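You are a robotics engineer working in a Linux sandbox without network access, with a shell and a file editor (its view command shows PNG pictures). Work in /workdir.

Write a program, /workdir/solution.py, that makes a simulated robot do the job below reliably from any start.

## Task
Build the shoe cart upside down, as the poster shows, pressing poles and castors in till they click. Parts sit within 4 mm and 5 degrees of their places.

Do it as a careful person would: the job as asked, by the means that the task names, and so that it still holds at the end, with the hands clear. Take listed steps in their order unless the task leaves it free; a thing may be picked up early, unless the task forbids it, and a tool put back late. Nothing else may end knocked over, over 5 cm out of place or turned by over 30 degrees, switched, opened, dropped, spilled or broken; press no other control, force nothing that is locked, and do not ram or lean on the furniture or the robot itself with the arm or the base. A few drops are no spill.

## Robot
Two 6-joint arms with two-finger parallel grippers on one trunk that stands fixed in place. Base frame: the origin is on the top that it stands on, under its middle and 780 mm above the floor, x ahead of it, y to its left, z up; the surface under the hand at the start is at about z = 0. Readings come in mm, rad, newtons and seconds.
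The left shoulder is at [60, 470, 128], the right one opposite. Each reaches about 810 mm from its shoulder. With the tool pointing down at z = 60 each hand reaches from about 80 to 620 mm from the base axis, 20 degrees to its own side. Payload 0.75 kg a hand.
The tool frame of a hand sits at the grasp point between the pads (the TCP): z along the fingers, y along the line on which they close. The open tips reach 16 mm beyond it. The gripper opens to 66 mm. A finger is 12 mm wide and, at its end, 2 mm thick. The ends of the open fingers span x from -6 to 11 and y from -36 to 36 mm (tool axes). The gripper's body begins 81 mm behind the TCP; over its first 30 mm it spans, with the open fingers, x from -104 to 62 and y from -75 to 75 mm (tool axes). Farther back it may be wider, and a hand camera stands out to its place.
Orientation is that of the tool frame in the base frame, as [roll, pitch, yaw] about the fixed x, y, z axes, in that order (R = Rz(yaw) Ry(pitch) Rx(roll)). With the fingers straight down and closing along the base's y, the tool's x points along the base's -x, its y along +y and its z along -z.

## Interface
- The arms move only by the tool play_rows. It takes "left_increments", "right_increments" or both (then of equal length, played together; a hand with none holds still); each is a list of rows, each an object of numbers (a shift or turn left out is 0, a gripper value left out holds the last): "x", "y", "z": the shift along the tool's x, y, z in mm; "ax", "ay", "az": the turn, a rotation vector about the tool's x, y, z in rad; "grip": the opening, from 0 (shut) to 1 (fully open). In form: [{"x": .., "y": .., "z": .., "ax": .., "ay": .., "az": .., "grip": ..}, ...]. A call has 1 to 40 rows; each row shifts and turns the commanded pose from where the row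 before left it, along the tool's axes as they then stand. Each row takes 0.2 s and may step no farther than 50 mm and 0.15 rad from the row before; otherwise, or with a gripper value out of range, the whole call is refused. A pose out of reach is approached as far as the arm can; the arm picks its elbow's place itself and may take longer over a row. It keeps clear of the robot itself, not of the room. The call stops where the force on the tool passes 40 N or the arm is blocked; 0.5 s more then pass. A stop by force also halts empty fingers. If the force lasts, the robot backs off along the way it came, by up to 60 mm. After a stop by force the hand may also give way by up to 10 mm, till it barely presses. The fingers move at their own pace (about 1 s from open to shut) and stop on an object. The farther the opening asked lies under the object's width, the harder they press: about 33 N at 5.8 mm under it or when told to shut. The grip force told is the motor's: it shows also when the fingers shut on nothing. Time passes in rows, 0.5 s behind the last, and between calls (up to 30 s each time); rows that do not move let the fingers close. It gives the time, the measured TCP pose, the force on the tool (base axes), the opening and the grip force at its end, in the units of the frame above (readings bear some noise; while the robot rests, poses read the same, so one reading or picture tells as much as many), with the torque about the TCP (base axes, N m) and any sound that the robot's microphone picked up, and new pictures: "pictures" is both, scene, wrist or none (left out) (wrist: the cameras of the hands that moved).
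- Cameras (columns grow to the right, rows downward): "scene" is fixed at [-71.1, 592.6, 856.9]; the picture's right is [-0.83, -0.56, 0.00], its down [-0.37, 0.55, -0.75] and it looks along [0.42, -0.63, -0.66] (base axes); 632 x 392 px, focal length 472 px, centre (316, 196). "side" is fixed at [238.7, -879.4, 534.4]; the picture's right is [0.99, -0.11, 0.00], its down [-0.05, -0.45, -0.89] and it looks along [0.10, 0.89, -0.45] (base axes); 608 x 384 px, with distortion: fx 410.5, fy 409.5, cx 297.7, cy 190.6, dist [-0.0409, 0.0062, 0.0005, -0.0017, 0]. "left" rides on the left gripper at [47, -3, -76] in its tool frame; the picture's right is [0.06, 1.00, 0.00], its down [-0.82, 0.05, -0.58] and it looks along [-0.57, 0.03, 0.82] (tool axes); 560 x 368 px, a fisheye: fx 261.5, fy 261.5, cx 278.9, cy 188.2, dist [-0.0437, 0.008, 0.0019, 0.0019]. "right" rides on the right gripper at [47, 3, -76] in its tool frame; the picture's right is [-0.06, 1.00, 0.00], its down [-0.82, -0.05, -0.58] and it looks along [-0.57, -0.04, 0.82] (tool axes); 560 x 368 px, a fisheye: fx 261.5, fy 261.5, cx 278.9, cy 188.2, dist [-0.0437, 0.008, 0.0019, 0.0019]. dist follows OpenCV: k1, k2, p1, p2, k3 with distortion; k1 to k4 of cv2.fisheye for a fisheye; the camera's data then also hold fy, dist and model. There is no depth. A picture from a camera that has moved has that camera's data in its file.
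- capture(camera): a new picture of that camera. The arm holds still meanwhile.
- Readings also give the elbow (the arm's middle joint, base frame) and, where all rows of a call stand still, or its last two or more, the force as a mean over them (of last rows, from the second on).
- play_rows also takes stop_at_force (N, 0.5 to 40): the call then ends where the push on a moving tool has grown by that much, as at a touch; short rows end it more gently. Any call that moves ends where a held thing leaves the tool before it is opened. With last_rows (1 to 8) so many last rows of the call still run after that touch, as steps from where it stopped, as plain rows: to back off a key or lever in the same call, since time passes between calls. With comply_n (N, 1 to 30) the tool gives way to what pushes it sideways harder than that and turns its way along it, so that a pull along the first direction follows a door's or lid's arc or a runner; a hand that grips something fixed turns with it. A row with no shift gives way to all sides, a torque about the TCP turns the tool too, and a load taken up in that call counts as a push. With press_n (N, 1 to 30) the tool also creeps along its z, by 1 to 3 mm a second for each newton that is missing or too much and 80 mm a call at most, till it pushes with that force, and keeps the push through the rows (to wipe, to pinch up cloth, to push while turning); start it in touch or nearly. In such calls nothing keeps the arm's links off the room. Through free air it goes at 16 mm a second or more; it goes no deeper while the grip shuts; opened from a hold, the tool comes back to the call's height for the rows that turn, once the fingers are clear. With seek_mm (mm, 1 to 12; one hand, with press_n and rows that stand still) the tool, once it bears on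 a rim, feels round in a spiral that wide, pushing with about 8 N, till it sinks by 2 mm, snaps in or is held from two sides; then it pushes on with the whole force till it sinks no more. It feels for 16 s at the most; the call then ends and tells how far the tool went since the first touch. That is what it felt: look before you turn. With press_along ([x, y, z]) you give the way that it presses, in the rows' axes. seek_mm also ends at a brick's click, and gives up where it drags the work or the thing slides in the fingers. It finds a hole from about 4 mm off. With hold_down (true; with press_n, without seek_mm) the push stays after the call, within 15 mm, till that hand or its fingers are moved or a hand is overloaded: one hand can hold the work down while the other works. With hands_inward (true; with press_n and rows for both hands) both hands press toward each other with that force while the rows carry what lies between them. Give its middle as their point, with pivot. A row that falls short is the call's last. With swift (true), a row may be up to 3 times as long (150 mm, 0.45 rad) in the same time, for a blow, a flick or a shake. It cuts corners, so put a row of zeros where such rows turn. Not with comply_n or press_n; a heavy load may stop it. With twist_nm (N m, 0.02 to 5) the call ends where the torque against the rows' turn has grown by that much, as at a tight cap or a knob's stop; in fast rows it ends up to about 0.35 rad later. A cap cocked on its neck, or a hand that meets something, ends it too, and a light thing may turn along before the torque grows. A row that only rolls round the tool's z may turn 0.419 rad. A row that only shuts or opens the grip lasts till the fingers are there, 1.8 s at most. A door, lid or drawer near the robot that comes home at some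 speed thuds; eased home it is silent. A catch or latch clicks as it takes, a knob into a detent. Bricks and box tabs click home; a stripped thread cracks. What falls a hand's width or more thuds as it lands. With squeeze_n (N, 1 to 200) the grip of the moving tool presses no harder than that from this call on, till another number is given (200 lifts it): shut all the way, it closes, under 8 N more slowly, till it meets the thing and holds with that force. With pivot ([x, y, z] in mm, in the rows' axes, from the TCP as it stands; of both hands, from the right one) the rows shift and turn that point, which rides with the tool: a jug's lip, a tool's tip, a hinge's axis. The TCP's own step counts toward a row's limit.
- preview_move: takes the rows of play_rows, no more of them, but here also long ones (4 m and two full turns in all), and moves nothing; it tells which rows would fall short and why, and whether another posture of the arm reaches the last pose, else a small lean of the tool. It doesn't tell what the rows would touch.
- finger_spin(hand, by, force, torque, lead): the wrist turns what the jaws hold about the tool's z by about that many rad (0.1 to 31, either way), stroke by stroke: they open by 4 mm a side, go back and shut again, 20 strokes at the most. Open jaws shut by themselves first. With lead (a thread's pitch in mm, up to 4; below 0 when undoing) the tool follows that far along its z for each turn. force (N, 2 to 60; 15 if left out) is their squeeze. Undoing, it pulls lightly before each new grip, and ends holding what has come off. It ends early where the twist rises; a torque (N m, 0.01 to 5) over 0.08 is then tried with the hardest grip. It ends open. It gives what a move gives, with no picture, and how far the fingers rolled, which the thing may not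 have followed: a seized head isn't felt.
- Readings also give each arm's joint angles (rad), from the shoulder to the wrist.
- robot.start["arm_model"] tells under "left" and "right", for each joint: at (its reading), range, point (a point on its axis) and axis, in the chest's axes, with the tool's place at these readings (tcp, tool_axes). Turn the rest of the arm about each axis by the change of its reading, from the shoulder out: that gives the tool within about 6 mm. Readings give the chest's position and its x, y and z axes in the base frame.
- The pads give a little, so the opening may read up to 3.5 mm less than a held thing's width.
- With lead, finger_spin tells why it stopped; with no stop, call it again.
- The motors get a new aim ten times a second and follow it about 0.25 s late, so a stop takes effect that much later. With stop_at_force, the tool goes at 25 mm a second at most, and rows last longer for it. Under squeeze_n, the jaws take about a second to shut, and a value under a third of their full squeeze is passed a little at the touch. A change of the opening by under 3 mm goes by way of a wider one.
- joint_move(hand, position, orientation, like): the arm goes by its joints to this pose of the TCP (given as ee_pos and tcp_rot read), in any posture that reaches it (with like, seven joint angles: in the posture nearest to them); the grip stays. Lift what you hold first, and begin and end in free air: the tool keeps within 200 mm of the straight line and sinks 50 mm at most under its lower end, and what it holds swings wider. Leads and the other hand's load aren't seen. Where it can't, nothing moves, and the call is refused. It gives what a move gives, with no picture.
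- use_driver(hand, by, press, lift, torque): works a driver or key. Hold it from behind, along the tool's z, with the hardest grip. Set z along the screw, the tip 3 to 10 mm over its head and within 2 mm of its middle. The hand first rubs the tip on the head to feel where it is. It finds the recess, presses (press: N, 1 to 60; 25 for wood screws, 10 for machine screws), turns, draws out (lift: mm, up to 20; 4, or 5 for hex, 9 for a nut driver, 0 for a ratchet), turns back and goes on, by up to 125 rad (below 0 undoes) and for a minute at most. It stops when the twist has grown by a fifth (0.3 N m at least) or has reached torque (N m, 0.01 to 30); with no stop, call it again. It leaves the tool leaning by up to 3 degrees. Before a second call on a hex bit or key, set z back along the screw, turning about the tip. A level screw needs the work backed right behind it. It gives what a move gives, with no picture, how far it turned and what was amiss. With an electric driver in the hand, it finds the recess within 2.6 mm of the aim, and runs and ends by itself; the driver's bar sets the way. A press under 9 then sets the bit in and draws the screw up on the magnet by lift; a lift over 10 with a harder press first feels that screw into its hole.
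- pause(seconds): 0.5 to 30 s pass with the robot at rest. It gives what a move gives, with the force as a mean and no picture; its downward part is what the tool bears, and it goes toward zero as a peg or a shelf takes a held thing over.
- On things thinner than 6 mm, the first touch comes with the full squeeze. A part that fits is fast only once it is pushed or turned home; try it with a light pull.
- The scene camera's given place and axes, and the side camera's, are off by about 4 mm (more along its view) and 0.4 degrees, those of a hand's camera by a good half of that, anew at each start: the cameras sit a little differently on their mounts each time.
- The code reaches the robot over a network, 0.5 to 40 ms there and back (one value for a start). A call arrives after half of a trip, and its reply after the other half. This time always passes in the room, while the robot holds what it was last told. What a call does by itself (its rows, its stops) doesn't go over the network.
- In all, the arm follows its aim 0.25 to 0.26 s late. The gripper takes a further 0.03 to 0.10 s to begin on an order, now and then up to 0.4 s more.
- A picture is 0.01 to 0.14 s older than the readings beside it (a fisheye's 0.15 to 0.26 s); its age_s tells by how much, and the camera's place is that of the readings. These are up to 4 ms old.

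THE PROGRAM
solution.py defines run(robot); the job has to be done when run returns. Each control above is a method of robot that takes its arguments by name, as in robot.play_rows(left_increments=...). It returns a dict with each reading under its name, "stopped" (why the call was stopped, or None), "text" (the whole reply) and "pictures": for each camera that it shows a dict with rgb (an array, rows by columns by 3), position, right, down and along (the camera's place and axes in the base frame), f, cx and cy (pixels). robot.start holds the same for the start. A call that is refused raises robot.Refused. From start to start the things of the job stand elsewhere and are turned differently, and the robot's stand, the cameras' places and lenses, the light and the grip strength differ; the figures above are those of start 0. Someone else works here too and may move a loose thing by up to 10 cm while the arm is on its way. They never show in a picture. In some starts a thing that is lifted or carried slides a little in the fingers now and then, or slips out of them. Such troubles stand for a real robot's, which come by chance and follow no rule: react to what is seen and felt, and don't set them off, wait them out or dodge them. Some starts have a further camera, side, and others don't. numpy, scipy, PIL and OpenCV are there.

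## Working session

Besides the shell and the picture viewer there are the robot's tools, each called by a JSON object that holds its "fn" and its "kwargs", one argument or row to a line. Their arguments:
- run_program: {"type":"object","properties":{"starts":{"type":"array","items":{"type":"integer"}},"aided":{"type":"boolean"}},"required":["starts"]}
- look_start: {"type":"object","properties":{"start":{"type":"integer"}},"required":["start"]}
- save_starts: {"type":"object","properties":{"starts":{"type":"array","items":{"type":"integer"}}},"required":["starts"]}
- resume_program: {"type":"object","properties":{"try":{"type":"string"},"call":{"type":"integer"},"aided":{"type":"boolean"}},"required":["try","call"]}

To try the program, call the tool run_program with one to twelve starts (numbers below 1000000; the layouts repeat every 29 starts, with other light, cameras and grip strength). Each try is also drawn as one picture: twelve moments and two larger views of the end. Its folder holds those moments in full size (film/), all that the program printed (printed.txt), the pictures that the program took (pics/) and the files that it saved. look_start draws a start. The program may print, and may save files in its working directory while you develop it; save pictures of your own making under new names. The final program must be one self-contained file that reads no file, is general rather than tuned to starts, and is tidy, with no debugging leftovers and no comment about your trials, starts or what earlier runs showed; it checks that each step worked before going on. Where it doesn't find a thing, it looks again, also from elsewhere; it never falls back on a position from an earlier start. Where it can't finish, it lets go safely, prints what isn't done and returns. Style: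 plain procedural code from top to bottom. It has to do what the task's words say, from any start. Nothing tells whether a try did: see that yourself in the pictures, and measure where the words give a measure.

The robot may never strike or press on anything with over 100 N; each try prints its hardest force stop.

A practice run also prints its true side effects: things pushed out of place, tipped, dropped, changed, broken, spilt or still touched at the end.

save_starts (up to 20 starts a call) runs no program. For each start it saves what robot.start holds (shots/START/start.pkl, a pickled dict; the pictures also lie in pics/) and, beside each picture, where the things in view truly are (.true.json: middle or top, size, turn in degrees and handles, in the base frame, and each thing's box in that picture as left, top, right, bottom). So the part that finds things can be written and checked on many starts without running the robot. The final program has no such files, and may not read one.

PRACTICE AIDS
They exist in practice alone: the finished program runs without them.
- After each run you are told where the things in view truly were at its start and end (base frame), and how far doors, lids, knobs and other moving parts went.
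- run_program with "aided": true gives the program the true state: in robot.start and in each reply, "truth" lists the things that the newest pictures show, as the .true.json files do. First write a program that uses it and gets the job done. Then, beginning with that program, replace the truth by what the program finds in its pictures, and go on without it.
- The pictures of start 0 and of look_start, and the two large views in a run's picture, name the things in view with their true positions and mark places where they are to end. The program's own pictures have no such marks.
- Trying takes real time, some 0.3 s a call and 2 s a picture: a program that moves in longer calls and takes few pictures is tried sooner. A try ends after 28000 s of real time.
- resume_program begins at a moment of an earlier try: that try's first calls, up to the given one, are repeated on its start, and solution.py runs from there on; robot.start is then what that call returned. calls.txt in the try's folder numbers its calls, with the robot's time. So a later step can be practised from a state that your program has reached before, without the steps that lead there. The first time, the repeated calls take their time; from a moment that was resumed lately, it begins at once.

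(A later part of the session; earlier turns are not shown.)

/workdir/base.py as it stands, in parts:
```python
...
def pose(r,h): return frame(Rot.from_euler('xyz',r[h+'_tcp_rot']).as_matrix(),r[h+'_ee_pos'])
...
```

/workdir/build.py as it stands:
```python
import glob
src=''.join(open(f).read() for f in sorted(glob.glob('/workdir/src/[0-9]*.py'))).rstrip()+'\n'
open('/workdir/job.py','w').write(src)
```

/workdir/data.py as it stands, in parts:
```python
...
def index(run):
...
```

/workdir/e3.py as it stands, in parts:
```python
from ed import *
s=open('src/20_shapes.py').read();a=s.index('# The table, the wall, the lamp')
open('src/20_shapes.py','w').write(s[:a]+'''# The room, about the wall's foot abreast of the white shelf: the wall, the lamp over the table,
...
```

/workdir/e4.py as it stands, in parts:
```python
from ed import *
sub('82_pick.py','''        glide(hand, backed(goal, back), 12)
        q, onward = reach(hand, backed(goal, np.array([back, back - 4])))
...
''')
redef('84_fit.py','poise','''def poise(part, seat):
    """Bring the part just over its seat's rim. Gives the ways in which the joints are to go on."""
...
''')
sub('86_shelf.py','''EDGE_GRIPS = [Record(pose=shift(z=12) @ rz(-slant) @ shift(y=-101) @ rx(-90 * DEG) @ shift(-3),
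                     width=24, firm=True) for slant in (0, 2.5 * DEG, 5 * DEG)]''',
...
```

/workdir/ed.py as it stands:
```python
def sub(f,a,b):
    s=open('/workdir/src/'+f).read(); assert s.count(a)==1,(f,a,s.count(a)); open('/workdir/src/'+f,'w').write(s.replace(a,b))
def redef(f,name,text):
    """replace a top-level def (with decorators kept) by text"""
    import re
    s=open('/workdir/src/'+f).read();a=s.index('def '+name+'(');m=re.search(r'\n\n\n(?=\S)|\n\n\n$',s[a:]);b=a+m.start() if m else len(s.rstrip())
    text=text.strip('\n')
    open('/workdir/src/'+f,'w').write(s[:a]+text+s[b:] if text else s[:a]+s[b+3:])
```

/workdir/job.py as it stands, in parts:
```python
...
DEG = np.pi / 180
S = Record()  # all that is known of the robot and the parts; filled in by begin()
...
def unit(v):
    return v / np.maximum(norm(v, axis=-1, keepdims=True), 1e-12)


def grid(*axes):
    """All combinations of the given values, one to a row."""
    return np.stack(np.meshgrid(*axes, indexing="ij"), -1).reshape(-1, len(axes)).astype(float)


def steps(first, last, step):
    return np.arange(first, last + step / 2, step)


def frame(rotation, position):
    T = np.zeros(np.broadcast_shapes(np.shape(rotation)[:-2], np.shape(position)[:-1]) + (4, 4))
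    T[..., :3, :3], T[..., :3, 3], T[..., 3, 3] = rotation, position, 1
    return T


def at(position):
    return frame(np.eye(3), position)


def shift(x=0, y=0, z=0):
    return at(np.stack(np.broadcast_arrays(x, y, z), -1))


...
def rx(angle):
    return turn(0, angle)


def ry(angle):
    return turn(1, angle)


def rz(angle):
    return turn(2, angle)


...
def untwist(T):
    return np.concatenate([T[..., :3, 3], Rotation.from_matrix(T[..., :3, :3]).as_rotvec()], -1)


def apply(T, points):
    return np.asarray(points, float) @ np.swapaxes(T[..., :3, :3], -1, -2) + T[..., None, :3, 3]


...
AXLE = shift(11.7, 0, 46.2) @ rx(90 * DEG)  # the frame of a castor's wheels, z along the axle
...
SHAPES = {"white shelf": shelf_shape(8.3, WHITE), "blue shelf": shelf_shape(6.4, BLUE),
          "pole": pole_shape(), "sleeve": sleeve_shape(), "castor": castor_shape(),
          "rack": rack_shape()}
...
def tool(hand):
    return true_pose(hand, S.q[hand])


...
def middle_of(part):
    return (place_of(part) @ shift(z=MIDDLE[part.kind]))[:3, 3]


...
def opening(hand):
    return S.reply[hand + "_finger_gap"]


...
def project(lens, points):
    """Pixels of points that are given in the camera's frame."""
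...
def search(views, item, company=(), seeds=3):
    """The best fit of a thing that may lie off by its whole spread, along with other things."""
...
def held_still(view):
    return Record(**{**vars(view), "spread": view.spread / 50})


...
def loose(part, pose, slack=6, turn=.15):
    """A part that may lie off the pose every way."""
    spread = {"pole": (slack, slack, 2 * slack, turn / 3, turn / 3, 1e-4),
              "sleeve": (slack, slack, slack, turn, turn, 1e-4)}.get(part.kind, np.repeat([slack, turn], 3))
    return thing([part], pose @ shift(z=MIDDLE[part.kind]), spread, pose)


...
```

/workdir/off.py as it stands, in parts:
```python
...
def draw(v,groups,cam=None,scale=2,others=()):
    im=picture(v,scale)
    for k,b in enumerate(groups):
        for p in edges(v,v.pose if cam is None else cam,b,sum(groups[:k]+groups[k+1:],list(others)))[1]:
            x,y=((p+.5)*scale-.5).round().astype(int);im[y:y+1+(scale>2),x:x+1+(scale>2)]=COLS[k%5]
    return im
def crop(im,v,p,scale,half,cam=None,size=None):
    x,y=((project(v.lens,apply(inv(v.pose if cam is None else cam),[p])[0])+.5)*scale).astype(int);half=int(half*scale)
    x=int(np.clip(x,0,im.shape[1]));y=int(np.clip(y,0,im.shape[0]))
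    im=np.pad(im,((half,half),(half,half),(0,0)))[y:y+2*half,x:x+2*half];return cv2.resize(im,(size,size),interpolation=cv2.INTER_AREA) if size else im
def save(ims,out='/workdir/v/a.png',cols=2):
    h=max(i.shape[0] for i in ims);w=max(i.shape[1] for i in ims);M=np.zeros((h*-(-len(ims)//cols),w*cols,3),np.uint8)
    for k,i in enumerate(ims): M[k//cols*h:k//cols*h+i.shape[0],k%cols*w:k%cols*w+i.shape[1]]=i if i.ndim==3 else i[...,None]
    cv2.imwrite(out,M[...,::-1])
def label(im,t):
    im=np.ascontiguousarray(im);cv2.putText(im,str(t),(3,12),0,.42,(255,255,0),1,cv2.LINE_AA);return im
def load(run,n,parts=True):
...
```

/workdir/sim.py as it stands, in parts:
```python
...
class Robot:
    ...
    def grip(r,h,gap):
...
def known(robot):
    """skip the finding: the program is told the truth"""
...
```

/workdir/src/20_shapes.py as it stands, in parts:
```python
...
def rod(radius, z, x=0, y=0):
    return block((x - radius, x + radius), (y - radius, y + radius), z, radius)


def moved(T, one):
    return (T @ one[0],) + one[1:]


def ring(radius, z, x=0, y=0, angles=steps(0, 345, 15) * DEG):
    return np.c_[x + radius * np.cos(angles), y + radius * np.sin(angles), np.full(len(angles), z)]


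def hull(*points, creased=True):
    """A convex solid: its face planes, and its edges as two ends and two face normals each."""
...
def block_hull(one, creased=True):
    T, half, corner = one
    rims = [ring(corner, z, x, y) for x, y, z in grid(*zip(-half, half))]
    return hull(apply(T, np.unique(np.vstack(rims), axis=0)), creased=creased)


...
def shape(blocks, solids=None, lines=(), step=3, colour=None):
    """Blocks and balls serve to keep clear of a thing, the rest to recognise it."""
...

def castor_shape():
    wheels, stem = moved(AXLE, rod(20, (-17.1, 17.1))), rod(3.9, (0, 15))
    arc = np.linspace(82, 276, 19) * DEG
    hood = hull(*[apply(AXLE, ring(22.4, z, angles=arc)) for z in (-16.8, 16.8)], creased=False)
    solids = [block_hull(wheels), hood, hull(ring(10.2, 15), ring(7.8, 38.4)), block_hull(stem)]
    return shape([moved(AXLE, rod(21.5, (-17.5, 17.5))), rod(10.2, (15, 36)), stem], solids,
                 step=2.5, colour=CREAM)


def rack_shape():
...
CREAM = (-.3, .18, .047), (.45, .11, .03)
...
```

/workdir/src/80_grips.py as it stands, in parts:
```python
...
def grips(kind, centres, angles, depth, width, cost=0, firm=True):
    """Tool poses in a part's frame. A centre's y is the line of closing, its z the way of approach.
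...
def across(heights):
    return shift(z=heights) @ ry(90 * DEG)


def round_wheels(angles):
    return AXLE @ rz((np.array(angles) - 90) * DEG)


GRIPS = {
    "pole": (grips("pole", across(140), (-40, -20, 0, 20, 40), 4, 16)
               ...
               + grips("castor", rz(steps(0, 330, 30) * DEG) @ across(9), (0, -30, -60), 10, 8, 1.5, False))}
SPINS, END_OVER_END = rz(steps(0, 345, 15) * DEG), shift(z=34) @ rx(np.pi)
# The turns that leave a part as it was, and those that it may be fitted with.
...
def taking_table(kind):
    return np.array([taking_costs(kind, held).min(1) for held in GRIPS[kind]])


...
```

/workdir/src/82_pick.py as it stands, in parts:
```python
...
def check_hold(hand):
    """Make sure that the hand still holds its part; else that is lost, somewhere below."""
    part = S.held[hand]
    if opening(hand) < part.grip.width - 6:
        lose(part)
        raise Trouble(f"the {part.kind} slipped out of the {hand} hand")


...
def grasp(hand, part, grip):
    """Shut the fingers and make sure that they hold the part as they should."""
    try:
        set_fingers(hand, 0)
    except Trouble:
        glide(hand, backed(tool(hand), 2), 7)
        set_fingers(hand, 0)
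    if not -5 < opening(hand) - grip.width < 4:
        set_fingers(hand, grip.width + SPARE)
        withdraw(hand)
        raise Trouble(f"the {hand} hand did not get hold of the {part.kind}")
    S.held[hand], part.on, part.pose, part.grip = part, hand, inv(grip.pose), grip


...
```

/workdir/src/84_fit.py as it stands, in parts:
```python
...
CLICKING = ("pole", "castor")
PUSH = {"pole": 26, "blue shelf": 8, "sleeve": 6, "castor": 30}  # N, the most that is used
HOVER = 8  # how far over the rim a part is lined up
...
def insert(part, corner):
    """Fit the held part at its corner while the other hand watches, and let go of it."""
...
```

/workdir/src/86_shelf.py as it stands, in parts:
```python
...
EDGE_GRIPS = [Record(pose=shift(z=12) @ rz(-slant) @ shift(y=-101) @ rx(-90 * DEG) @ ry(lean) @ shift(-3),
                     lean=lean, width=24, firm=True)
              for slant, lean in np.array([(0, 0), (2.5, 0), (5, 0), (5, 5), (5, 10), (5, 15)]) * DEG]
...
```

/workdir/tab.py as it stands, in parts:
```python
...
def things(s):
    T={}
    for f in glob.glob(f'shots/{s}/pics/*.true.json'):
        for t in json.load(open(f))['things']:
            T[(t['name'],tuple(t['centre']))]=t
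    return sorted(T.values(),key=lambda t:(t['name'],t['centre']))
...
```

```bash
cd /workdir && ls runs | tr '\n' ' '; cat > t70.py <<'EOF'
"""ground truth for castors + list of inspections"""
from off import *
import re
def true_castors(truth):
    out=[]
    cs=[t for t in truth if t['name']=='castor']
    for w in [t for t in truth if 'wheel pair' in t['name']]:
        p=np.array(w['pivot'],float);c=min(cs,key=lambda t:abs(norm(p-t['centre'])-24),default=None)
        if c and abs(norm(p-c['centre'])-24)<3:
            y=unit(np.array(w['axis'],float));z=p-c['centre'];z=unit(z-y*(z@y));R=np.c_[np.cross(y,z),y,z]
            out.append(frame(R,p)@shift(-11.7,0,-46.2))
    return out
if __name__=='__main__':
  for run in sorted(glob.glob('runs/027_*')):
    run=run[5:];known=[]
    files=sorted(glob.glob(f'runs/{run}/views/*.pkl'))
    for f in files[:45]:
        d=pickle.load(open(f,'rb'))
        for T in true_castors(d['truth'] or []):
            if not any(norm((T@AXLE)[:3,3]-(K@AXLE)[:3,3])<8 for K in known): known.append(T)
    mine=[T for k,on,T in d['parts'] if k=='castor']
    print(run,len(known))
    for T in mine:
        K=min(known,key=lambda K:norm((T@AXLE)[:3,3]-(K@AXLE)[:3,3]))
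        e=untwist(inv(K@AXLE)@T@AXLE)*[1,1,1,57.3,57.3,57.3];f=untwist(inv(K@AXLE@ry(np.pi))@T@AXLE)*[1,1,1,57.3,57.3,57.3]
        print('   ',(K@AXLE)[:3,3].round(),'axle z %.2f tilt %.0f'%(K[2,1],np.arccos(K[2,2])/DEG),e.round(),f.round())
EOF
python t70.py
```

```text
003_start0 004_start0 004_start6 004_start9 005_start0 006_start0 006_start6 006_start9 007_start0 007_start6 007_start9 008_start0 009_start0 010_start0 011_start0 012_start0 013_start0 014_start0 015_start0 016_start0 017_start0 018_start0 019_start0 020_start0 020_start4 021_start0 021_start4 022_start12 022_start17 022_start25 022_start4 022_start6 022_start9 023_start6 024_start12 024_start17 024_start4 024_start6 025_start6 026_start6 027_start10 027_start12 027_start17 027_start21 027_start25 027_start3 027_start4 027_start6 028_start21 028_start3 028_start6 029_start10 030_start21 027_start10 4
    [ 306. -173.   59.] axle z 0.00 tilt 5 [  3.   1.   0.  -3. 180.  -1.] [-3.  1. -0.  0. -0. -2.]
    [ 391. -173.   59.] axle z 0.00 tilt 5 [  7.   1.   2.   5. 178.   2.] [-7.  1. -2. -1. -2.  3.]
    [ 385. -234.   31.] axle z 0.00 tilt 50 [  1.   4.  -2.   2. 180.  -1.] [-1.  4.  2.  0. -0.  1.]
    [ 450. -157.   50.] axle z 0.00 tilt 17 [ -2.   2.  -0.   1. 179.  -3.] [ 2.  2.  0.  2. -1.  1.]
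027_start12 4
    [ 217. -152.   59.] axle z 0.00 tilt 2 [ -2.  -1.  -1.  -3. 179.   1.] [ 2. -1.  1. -0. -1. -2.]
    [ 302. -147.   59.] axle z 0.00 tilt 2 [   1.   -1.    1.  -15. -179.   -2.] [-1. -1. -1. -1.  1.  9.]
    [ 528. -165.   18.] axle z -1.00 tilt 90 [   4.    2.   -3.    5. -179.    0.] [-4.  2.  3.  0.  1. -3.]
    [ 604. -136.   23.] axle z 0.00 tilt 50 [  -2.    6.    1.   -3. -178.    1.] [ 2.  6. -1.  0.  2.  2.]
027_start17 4
    [ 306. -123.   59.] axle z 0.00 tilt 5 [   5.   -0.    1.   -1. -180.    1.] [-5. -0. -1.  1.  0.  1.]
    [576. -45.  23.] axle z 0.04 tilt 52 [  -1.    5.    6.   -8. -180.    0.] [ 1.  5. -6.  0.  0.  5.]
    [ 427. -116.   50.] axle z 0.00 tilt 18 [   3.    0.   -4.   -4. -180.    1.] [-3.  0.  4.  1.  0.  2.]
    [ 146. -158.   23.] axle z -0.97 tilt 90 [  3.   1.   1.   0. 180.  -1.] [-3.  1. -1.  1. -0.  0.]
027_start21 4
    [595. -49.  18.] axle z -1.00 tilt 90 [  2.  -8.  -9.   5. 167.   6.] [ -2.  -8.   9.  -4. -13.   3.]
    [341. -66.  59.] axle z 0.00 tilt 5 [  1.  -1.  -0.   2. 179.   2.] [-1. -1.  0. -1. -1.  1.]
    [453. -54.  50.] axle z 0.00 tilt 18 [ -2.   1.   1.   4. 180.  -0.] [ 2.  1. -1.  0. -0.  2.]
    [220. -14.  21.] axle z 0.98 tilt 100 [  0.   3.   4.   3. 179.   4.] [-0.  3. -4. -2. -1.  2.]
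027_start25 4
    [ 591. -163.   23.] axle z 0.00 tilt 51 [   1.   -0.    5.   -3. -180.   -1.] [-1. -0. -5. -0.  0.  2.]
    [ 469. -181.   26.] axle z 1.00 tilt 90 [  5.   2.   2.   4. 180.   1.] [-5.  2. -2. -1. -0.  2.]
    [ 182. -129.   18.] axle z 1.00 tilt 90 [  4.   0.  -3.   1. 178.  -0.] [-4.  0.  3.  0. -2.  1.]
    [ 723. -127.   20.] axle z 0.00 tilt 178 [  -2.   -8.   -3. -153.   92.    2.] [   2.   -8.    3.   -1.   -1. -118.]
027_start3 4
    [ 275. -166.   50.] axle z 0.00 tilt 18 [  -3.    2.    6.  -27. -177.   -2.] [ 3.  2. -6. -1.  1. 17.]
    [ 262. -216.   31.] axle z 0.00 tilt 52 [  6.  -4.   5.   3. 180.   2.] [-6. -4. -5. -1. -0.  2.]
    [ 180. -109.   18.] axle z -1.00 tilt 90 [   4.   -5.   -0.    2. -177.   -3.] [-4. -5.  0. -2.  3. -1.]
    [ 432. -241.   26.] axle z 1.00 tilt 90 [  7.  -3.  -2.   5. 178.   1.] [-7. -3.  2. -0. -2.  3.]
027_start4 5
    [ 499. -133.   31.] axle z 0.00 tilt 52 [  1.  -2.  -2.   3. 180.  -1.] [-1. -2.  2.  1. -0.  2.]
    [ 145. -102.   23.] axle z 0.00 tilt 52 [  -1.    5.    1.   -5. -180.   -0.] [ 1.  5. -1. -0.  0.  3.]
    [533. -29.  23.] axle z 0.96 tilt 97 [  5.  -3.   2.   4. 179.   0.] [-5. -3. -2. -0. -1.  2.]
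    [591. -11.  18.] axle z -1.00 tilt 90 [  2.   2.  -6.   7. 176.  19.] [ -2.   2.   6. -12.  -3.   5.]
027_start6 4
    [ 271. -173.   59.] axle z 0.00 tilt 5 [  1.   1.  -3.   8. 179.   1.] [-1.  1.  3. -1. -1.  5.]
    [ 356. -173.   59.] axle z 0.00 tilt 5 [  3.   1.  -4.   4. 179.  -1.] [-3.  1.  4.  0. -1.  3.]
    [ 441. -173.   59.] axle z 0.00 tilt 5 [   2.   -0.   -6.   -3. -179.   -4.] [-2. -0.  6. -2.  1.  2.]
    [ 692. -123.   23.] axle z 0.00 tilt 59 [  1.  -0.  -7.   2. 179.  -1.] [-1. -0.  7.  1. -1.  1.]
```

```bash
cd /workdir && cat > t71.py <<'EOF'
from off import *
from t70 import true_castors
import sys
ims=[]
for a in sys.argv[2:]:
    run,n=a.split(':');v=load(sys.argv[1]+'_start'+run,int(n))
    cs=[p for p in S.parts if p.kind=='castor'];T=tool(v.camera)
    p=min(cs,key=lambda p:norm(middle_of(p)-(T@shift(z=50))[:3,3]))
    f=search([held_still(v)],loose(p,p.pose,6,.06));P=f.places[0]
    K=[K@ry(0)@AXLE@ry(np.pi)@inv(AXLE) for K in true_castors(v.truth or [])];K=min(K,key=lambda K:norm((K@AXLE-P@AXLE)[:3,3]),default=None)
    print(a,v.camera,'score %.2f'%f.scores[0],'' if K is None else ((inv(T)@P@AXLE)[:3,3]-(inv(T)@K@AXLE)[:3,3],untwist(inv(K)@P)[3:]*57.3))
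    im=draw(v,[[(SHAPES['castor'],P)]],scale=3);ims.append(label(crop(im,v,middle_of(p),3,95,size=400),a))
save(ims,cols=4)
EOF
python t71.py 027 25:136 25:138 25:141 25:143 25:146 25:148 10:124 10:126 12:128 12:129 12:141 12:143
```

```text
25:136 right score 0.60 (array([-3.7 ,  2.85,  0.43]), array([-1.62,  0.73,  2.34]))
25:138 right score 0.56 (array([-2.73,  1.34, -2.5 ]), array([-2.07,  0.62,  2.12]))
25:141 right score 0.63 (array([-3.97, -1.37,  6.31]), array([-2.66, -0.33, -0.37]))
25:143 right score 0.59 (array([-1.72, -1.28, -0.07]), array([-0.81,  1.14,  1.76]))
25:146 right score 0.64 (array([-4.27,  4.16,  4.97]), array([-3.69, -1.72,  0.07]))
25:148 right score 0.60 (array([-4.23,  1.77,  3.02]), array([-1.03, -0.76,  2.31]))
10:124 right score 0.68 (array([ 2.54, -3.46, -1.56]), array([ 0.55, -2.38,  0.13]))
10:126 right score 0.64 (array([ 1.45, -2.15, -1.85]), array([ 0.77, -9.87, -0.3 ]))
12:128 right score 0.66 (array([ 1.32,  1.56, -3.37]), array([ -0.57, -20.03,   0.97]))
12:129 right score 0.65 (array([ 1.57, -0.37, -2.84]), array([  0.32, -15.1 ,   0.62]))
12:141 right score 0.66 (array([ 8.5 , -1.08, -0.72]), array([-0.84, -4.4 ,  1.25]))
12:143 right score 0.61 (array([ 6.73, -2.13,  0.93]), array([ 0.23, -5.52,  1.33]))
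```

View /workdir/v/a.png

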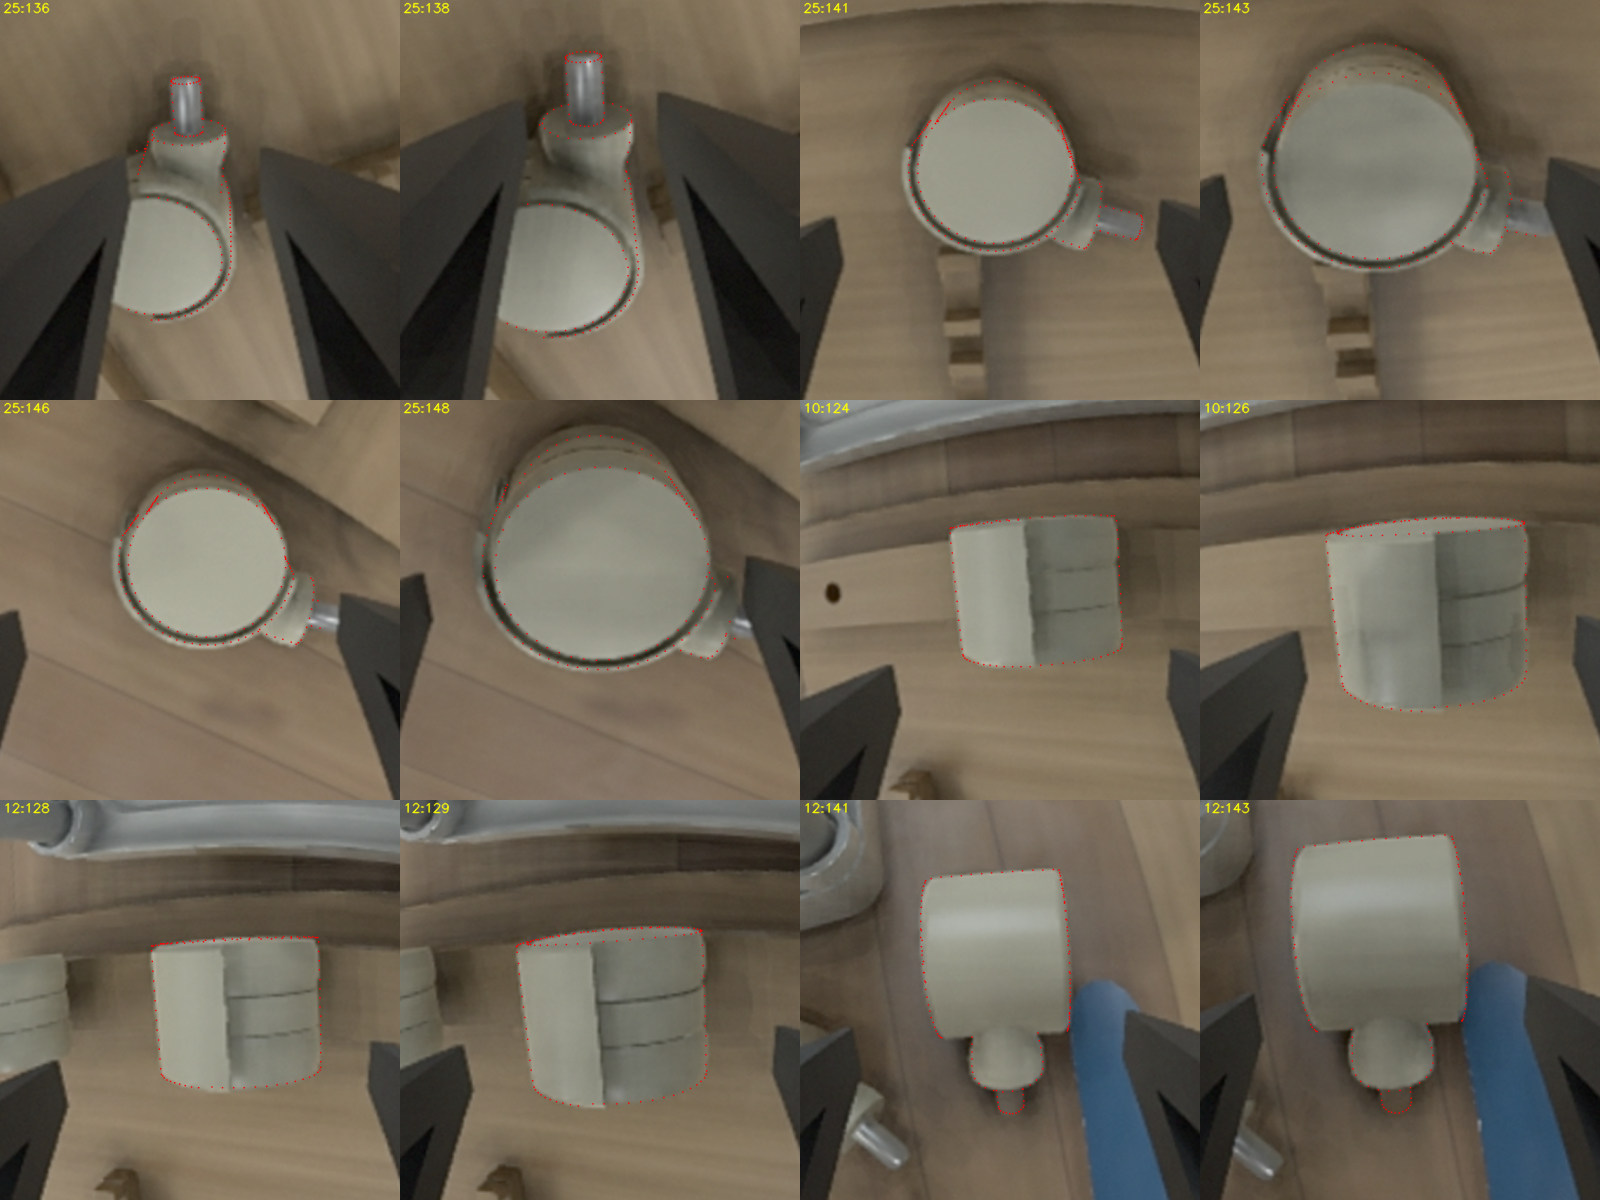

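```bash
cd /workdir && python - <<'EOF'
import re,glob,collections
G=collections.defaultdict(list)
for f in sorted(glob.glob('runs/027_*/out.txt')):
    kind=None
    for l in open(f):
        m=re.search(r'> fit_next (\w+)',l)
        if m: kind=m.group(1)
        if '> fit_blue' in l or 'uncover' in l: kind='shelf'
        m=re.search(r'< grasp \w+ ([\d.]+)',l)
        if m: G[kind].append(float(m.group(1)))
for k in G: print(k,sorted(G[k]))
EOF
cat > t72.py <<'EOF'
from off import *
from t70 import true_castors
ims=[]
for run,n in (('10',124),('10',126),('12',128),('12',129),('25',141),('25',146),('4',144),('4',154)):
    v=load('027_start'+run,n);T=tool(v.camera)
    Ks=[K@AXLE@ry(np.pi)@inv(AXLE) for K in true_castors(v.truth or [])];K=min(Ks,key=lambda K:norm((K@AXLE-T@shift(z=50))[:3,3]))
    p=min([p for p in S.parts if p.kind=='castor'],key=lambda p:norm((p.pose@AXLE-K@AXLE)[:3,3]))
    f=search([held_still(v)],loose(p,K,6,.015));P=f.places[0]
    im=draw(v,[[(SHAPES['castor'],P)]],scale=4)
    for a,c in ((72,(0,255,0)),(82,(0,0,255)),(92,(255,255,0)),(266,(0,255,0)),(276,(0,0,255)),(286,(255,255,0))):
        for x,y in (project(v.lens,apply(inv(v.pose)@P@AXLE,grid([22.4*np.cos(a*DEG)],[22.4*np.sin(a*DEG)],steps(-17,17,4.25))))+.5)*4-.5: cv2.circle(im,(int(x),int(y)),1,c,-1)
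    ims.append(label(crop(im,v,(P@AXLE)[:3,3],4,70,size=400),f'{run}:{n} {f.scores[0]:.2f}'))
save(ims,cols=4)
EOF
python t72.py
```

```text
pole [11.7, 12.4, 12.4, 12.4, 12.5, 12.6, 12.7, 13.4, 13.5, 13.6, 13.6, 13.7, 13.8, 13.8, 13.8, 13.8, 13.8, 14.0, 14.0, 14.1, 14.1, 14.2, 14.3, 14.3, 14.3, 14.4, 14.5, 14.5, 14.5, 14.6, 14.6, 14.7, 14.7, 14.8, 14.9, 15.0]
shelf [18.6, 18.6, 18.6, 18.7, 18.7, 18.7, 18.7, 18.8, 19.1, 20.9, 20.9, 21.2, 21.2, 21.5, 21.7, 21.9, 21.9, 22.7]
sleeve [20.6, 21.3, 21.3, 21.3, 21.5, 21.5, 21.5, 21.5, 21.6, 21.6, 21.7, 21.7, 21.7, 21.7, 21.7, 21.7, 21.7, 21.7, 21.7, 21.8, 21.8, 21.8, 21.8, 21.9, 21.9, 21.9, 22.0, 22.1, 24.1, 33.7]
castor [34.2, 34.5, 34.6, 34.6, 38.1, 38.6, 40.6, 41.2, 43.8]
```

View /workdir/v/a.png

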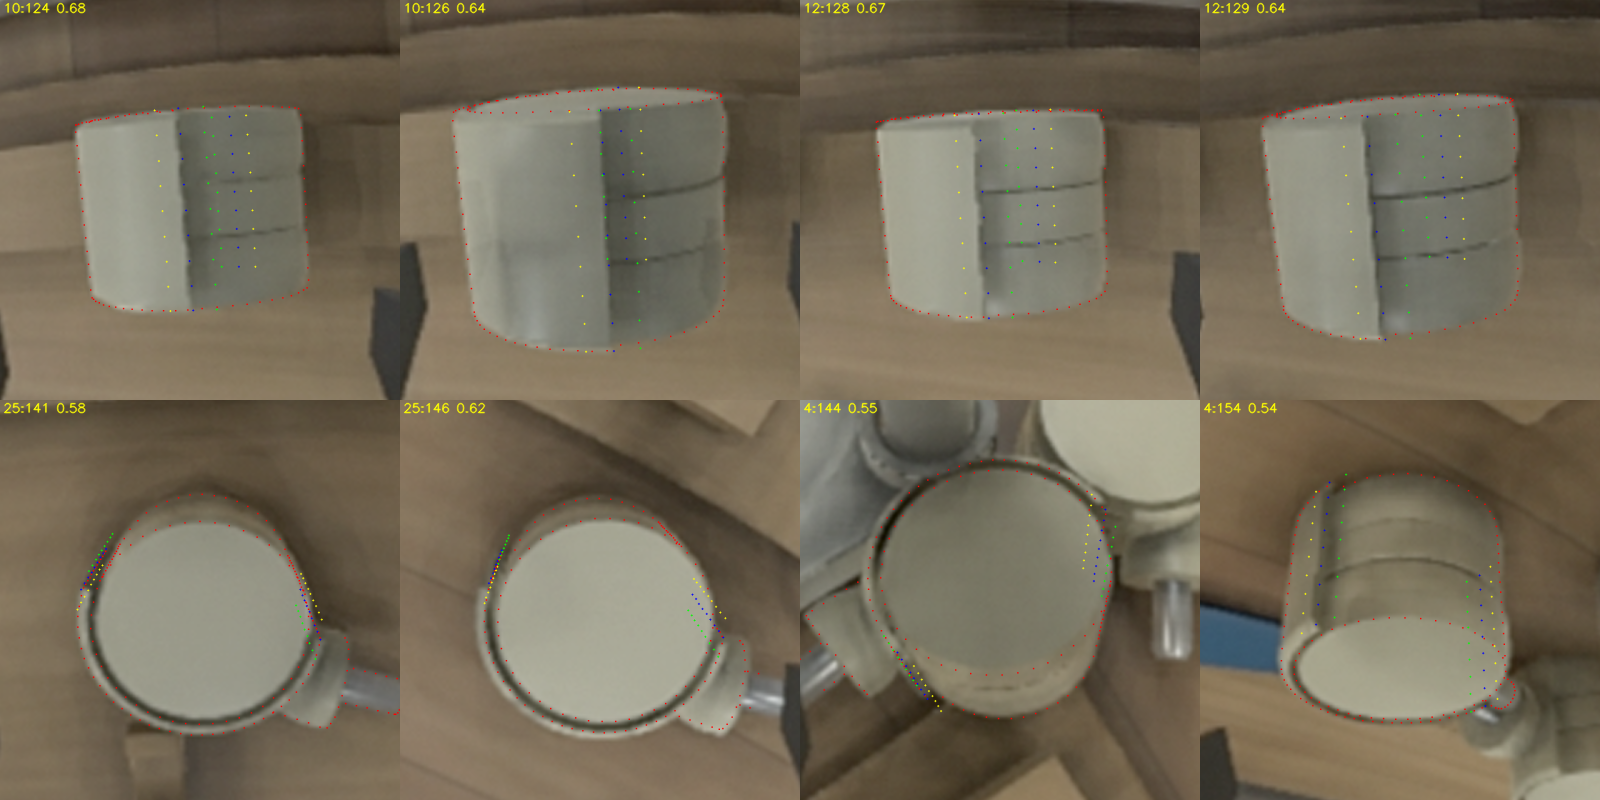

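```bash
cd /workdir && python - <<'EOF'
from ed import *
redef('20_shapes.py','castor_shape','''
def castor_shape():
    wheels, stem = moved(AXLE, rod(20, (-17.1, 17.1))), rod(3.9, (0, 15))
    arcs = [apply(AXLE, ring(22.4, z, angles=np.linspace(82, 276, 19) * DEG)) for z in (-16.8, 16.8)]
    hood, neck = hull(*arcs, creased=False), hull(ring(10.2, 15), ring(7.8, 38.4))
    lip = [(arcs[0][0], arcs[1][0], (.14, 0, .99))]
    return shape([moved(AXLE, rod(21.5, (-17.5, 17.5))), rod(10.2, (15, 36)), stem],
                 [block_hull(wheels), hood, neck, block_hull(stem)], [lip], 2.5, CREAM)
''')
s=open('src/80_grips.py').read()
a=s.index('GRIPS = {');b=s.index('SPINS, END_OVER_END')
s=s[:a]+'''# Across its round, a castor can roll between the pads; from its face, it may roll right out of them.
ROUND, STEM = round_wheels(steps(-60, 15, 15)), rz(steps(0, 330, 30) * DEG) @ across(2.5)
GRIPS = {
    "pole": (grips("pole", across(140), (-40, -20, 0, 20, 40), 4, 15)
             + grips("pole", across([105, 175]), (-40, -20, 0, 20, 40), 4, 15, .6)
             + grips("pole", across(140), (-20, 0, 20), 11, 15, 1.2)),
    "sleeve": (grips("sleeve", across(17), (0, 20, 40, 60), 10, 22)
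               + grips("sleeve", across(26), (-30, -15, 0, 15, 25, 35, 45, 60), 9, 22, .2)
               + grips("sleeve", across(26), (75, 90), 6, 22, .2)
               + grips("sleeve", shift(z=17) @ rx(90 * DEG), (0,), 9, 34, 2, False)),
    "castor": (grips("castor", shift(3, 0, 46), steps(40, 200, 20), 3, 35)
               + grips("castor", shift(11.7, 0, 46), steps(-150, 30, 30), 1, 35, 2, False)
               + grips("castor", ROUND, (-120, -105, -90, -75, -60, 60, 75, 90, 105, 120), 5, 43, .6, False)
               + grips("castor", ROUND, (-140, -40, 40, 140), 5, 43, 2.5, False)
               + grips("castor", ROUND, (-160, -20, 0, 20, 160, 180), 2, 43, 6, False)
               + grips("castor", STEM, (0, -25, -50), 10, 7, .8, False))}
'''+s[b:]
open('src/80_grips.py','w').write(s)
sub('82_pick.py','if not -5 < opening(hand) - grip.width < 4:','if abs(opening(hand) - grip.width) > 3.8:')
sub('82_pick.py','if opening(hand) < part.grip.width - 6:','if opening(hand) < max(part.grip.width - 5, 3):')
sub('86_shelf.py','lean=lean, width=24','lean=lean, width=23')
sub('84_fit.py','"castor": 30}','"castor": 18}')
EOF
cat t43.py; python - <<'EOF'
import sys;sys.path.insert(0,'/workdir')
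from off import *
print({k:len(v) for k,v in GRIPS.items()})
t=time.time();T=taking_table('castor');print(time.time()-t,(T<99).mean())
EOF
```

```text
import sim,sys
from job import *
np.set_printoptions(suppress=True,linewidth=200,precision=1)
for s in range(29):
    robot=sim.Robot(s,render=False,errors=0);sim.known(robot);sim.blind(robot);begin(robot);sim.job.prepare()
    if s in(4,21): S.blue.pose=laid_flat(S.white.pose) @ shift(-15, 252)
    out=[]
    for p in of_kind('sleeve')+(of_kind('castor') if s in (4,12,25,6,9,17) else []):
        a=min(picking_costs(h,p).min() for h in OTHER);b=min(picking_costs(h,p,built_cart()).min() for h in OTHER)
        if b>2.5: out.append('%s%s %.1f %.1f'%(p.kind[0],middle_of(p).round(),a,b))
    print(s,len(of_kind('sleeve')),out)
{'pole': 32, 'sleeve': 30, 'castor': 344}
3.3645665645599365 0.166914548404543
```

```bash
cd /workdir && cat > t73.py <<'EOF'
"""true castor poses per layout -> layouts.pkl"""
from off import *
from t70 import true_castors
out={}
shots=sorted(int(x) for x in os.listdir('shots'))
for s in range(29):
    known=[];truths=[tab.things(k) for k in shots if k%29==s and k==s]
    truths=[[t for f in glob.glob(f'shots/{s}/pics/*.true.json') for t in json.load(open(f))['things']]]
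    for f in sorted(glob.glob(f'runs/027_start{s}/views/*.pkl'))[:40]: truths.append(pickle.load(open(f,'rb'))['truth'] or [])
    for tr in truths:
        for T in true_castors(tr):
            T=T@AXLE@ry(np.pi)@inv(AXLE)
            if not any(norm((T@AXLE)[:3,3]-(K@AXLE)[:3,3])<12 for K in known): known.append(T)
    out[s]=known;print(s,len(known),[ '%d'%(np.arccos(K[2,2])/DEG) for K in known])
pickle.dump(out,open('layouts.pkl','wb'))
EOF
python t73.py
```

```text
0 0 []
1 0 []
2 1 ['4']
3 4 ['17', '51', '90', '90']
4 4 ['97', '51', '52', '90']
5 2 ['2', '2']
6 4 ['4', '4', '4', '58']
7 0 []
8 0 []
9 0 []
10 4 ['4', '4', '16', '50']
11 0 []
12 4 ['2', '2', '90', '50']
13 0 []
14 1 ['4']
15 0 []
16 1 ['50']
17 4 ['4', '18', '90', '51']
18 2 ['4', '42']
19 1 ['4']
20 1 ['4']
21 4 ['4', '18', '99', '90']
22 1 ['4']
23 0 []
24 2 ['17', '51']
25 4 ['90', '90', '51', '177']
26 0 []
27 1 ['4']
28 1 ['4']
```

```bash
cd /workdir && cat > t74.py <<'EOF'
from off import *
L=pickle.load(open('layouts.pkl','rb'));out={}
for s in range(29):
    cs=[]
    for t in tab.things(s):
        if t['name']=='castor' and not any(norm(np.array(t['centre'])-c['centre'])<6 for c in cs): cs.append(t)
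    out[s]=[]
    for t in cs:
        c=np.array(t['centre'],float);K=[K for K in L[s] if norm((K@shift(11.7,0,22))[:3,3]-c)<8]
        if 68<t['tilt']<105:
            P=at(c)@rz(t['yaw']*DEG+np.pi/2)@rx(t['tilt']*DEG)@shift(-11.7,0,-22)
        else: P=at(c)@rz(t['yaw']*DEG+np.pi/2)@ry(t['tilt']*DEG)@shift(-11.7,0,-22)
        if K: print(s,t['yaw'],t['tilt'],(untwist(inv(K[0])@P)[3:]*57.3).round(),'axle z %.1f'%K[0][2,1],'zdir %.0f'%(np.arctan2(K[0][1,2],K[0][0,2])/DEG))
        out[s].append(K[0] if K else P)
pickle.dump(out,open('layouts2.pkl','wb'))
EOF
python t74.py
```

```text
2 -90.0 4 [-0. -1.  0.] axle z 0.0 zdir -0
3 118.0 90 [-0. 13.  0.] axle z 1.0 zdir 105
3 180.0 18 [-0.  0. -0.] axle z 0.0 zdir -90
3 86.0 52 [-0.  0.  0.] axle z -0.0 zdir 176
3 49.0 90 [180.   0. -13.] axle z -1.0 zdir -123
4 99.0 52 [ 0. -0. -0.] axle z -0.0 zdir -171
4 -89.0 52 [ 0.  0. -0.] axle z -0.0 zdir 1
4 90.0 97 [  92.   12. -149.] axle z -1.0 zdir 26
4 52.0 90 [-0.  0.  0.] axle z 1.0 zdir 52
5 -90.0 4 [-0.  2.  1.] axle z 0.0 zdir -1
5 -90.0 4 [-0.  2.  1.] axle z 0.0 zdir -1
6 -90.0 4 [-0. -1.  0.] axle z 0.0 zdir -0
6 -90.0 4 [-0. -1.  0.] axle z 0.0 zdir -0
6 -90.0 4 [-0. -1.  0.] axle z 0.0 zdir -0
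6 -74.0 59 [ 0.  0. -0.] axle z -0.0 zdir 16
10 -90.0 4 [-0. -1.  0.] axle z 0.0 zdir -0
10 -90.0 4 [-0. -1.  0.] axle z 0.0 zdir -0
10 91.0 52 [ 0.  2. -0.] axle z -0.0 zdir -179
10 121.0 18 [ 0.  1. -0.] axle z 0.0 zdir -149
12 -87.0 4 [ 0.  2. -0.] axle z 0.0 zdir 3
12 -87.0 4 [ 0.  2. -0.] axle z 0.0 zdir 3
12 148.0 90 [-0. 15.  0.] axle z 1.0 zdir 133
12 -9.0 52 [ 0.  2. -0.] axle z -0.0 zdir 81
14 -90.0 4 [-0. -1.  0.] axle z 0.0 zdir -0
16 113.0 52 [-0.  1.  0.] axle z -0.0 zdir -158
17 0.0 90 [ 11.  89. -11.] axle z 1.0 zdir -90
17 -90.0 5 [-0.  0.  0.] axle z 0.0 zdir -0
17 -170.0 18 [-0. -0.  0.] axle z 0.0 zdir -80
17 -1.0 51 [ 2. -1.  2.] axle z -0.0 zdir 91
18 -142.0 40 [ 0. -3. -0.] axle z 0.0 zdir -52
18 -90.0 4 [-0. -1.  0.] axle z 0.0 zdir -0
19 -90.0 4 [-0. -1.  0.] axle z 0.0 zdir -0
20 -90.0 4 [-0. -1.  0.] axle z 0.0 zdir -0
21 91.0 100 [  59.    3. -170.] axle z -1.0 zdir 52
21 -89.0 4 [-0. -1.  0.] axle z 0.0 zdir 1
21 -166.0 18 [-0. -0.  0.] axle z 0.0 zdir -76
21 112.0 90 [-0. 15.  0.] axle z 1.0 zdir 97
22 -93.0 5 [ 0.  0. -0.] axle z 0.0 zdir -3
24 -180.0 18 [ 0.  0. -1.] axle z 0.0 zdir -89
24 85.0 52 [ 0.  0. -0.] axle z -0.0 zdir 175
25 -100.0 90 [176.   0. -38.] axle z -1.0 zdir 105
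25 -13.0 90 [179.   0.  16.] axle z -1.0 zdir 157
25 -15.0 52 [-0.  1.  0.] axle z -0.0 zdir 75
25 -108.0 178 [ 0. -4. -0.] axle z -0.0 zdir 162
27 -90.0 4 [-0. -1.  0.] axle z 0.0 zdir -0
28 -90.0 4 [-0. -1.  1.] axle z 0.0 zdir -1
```

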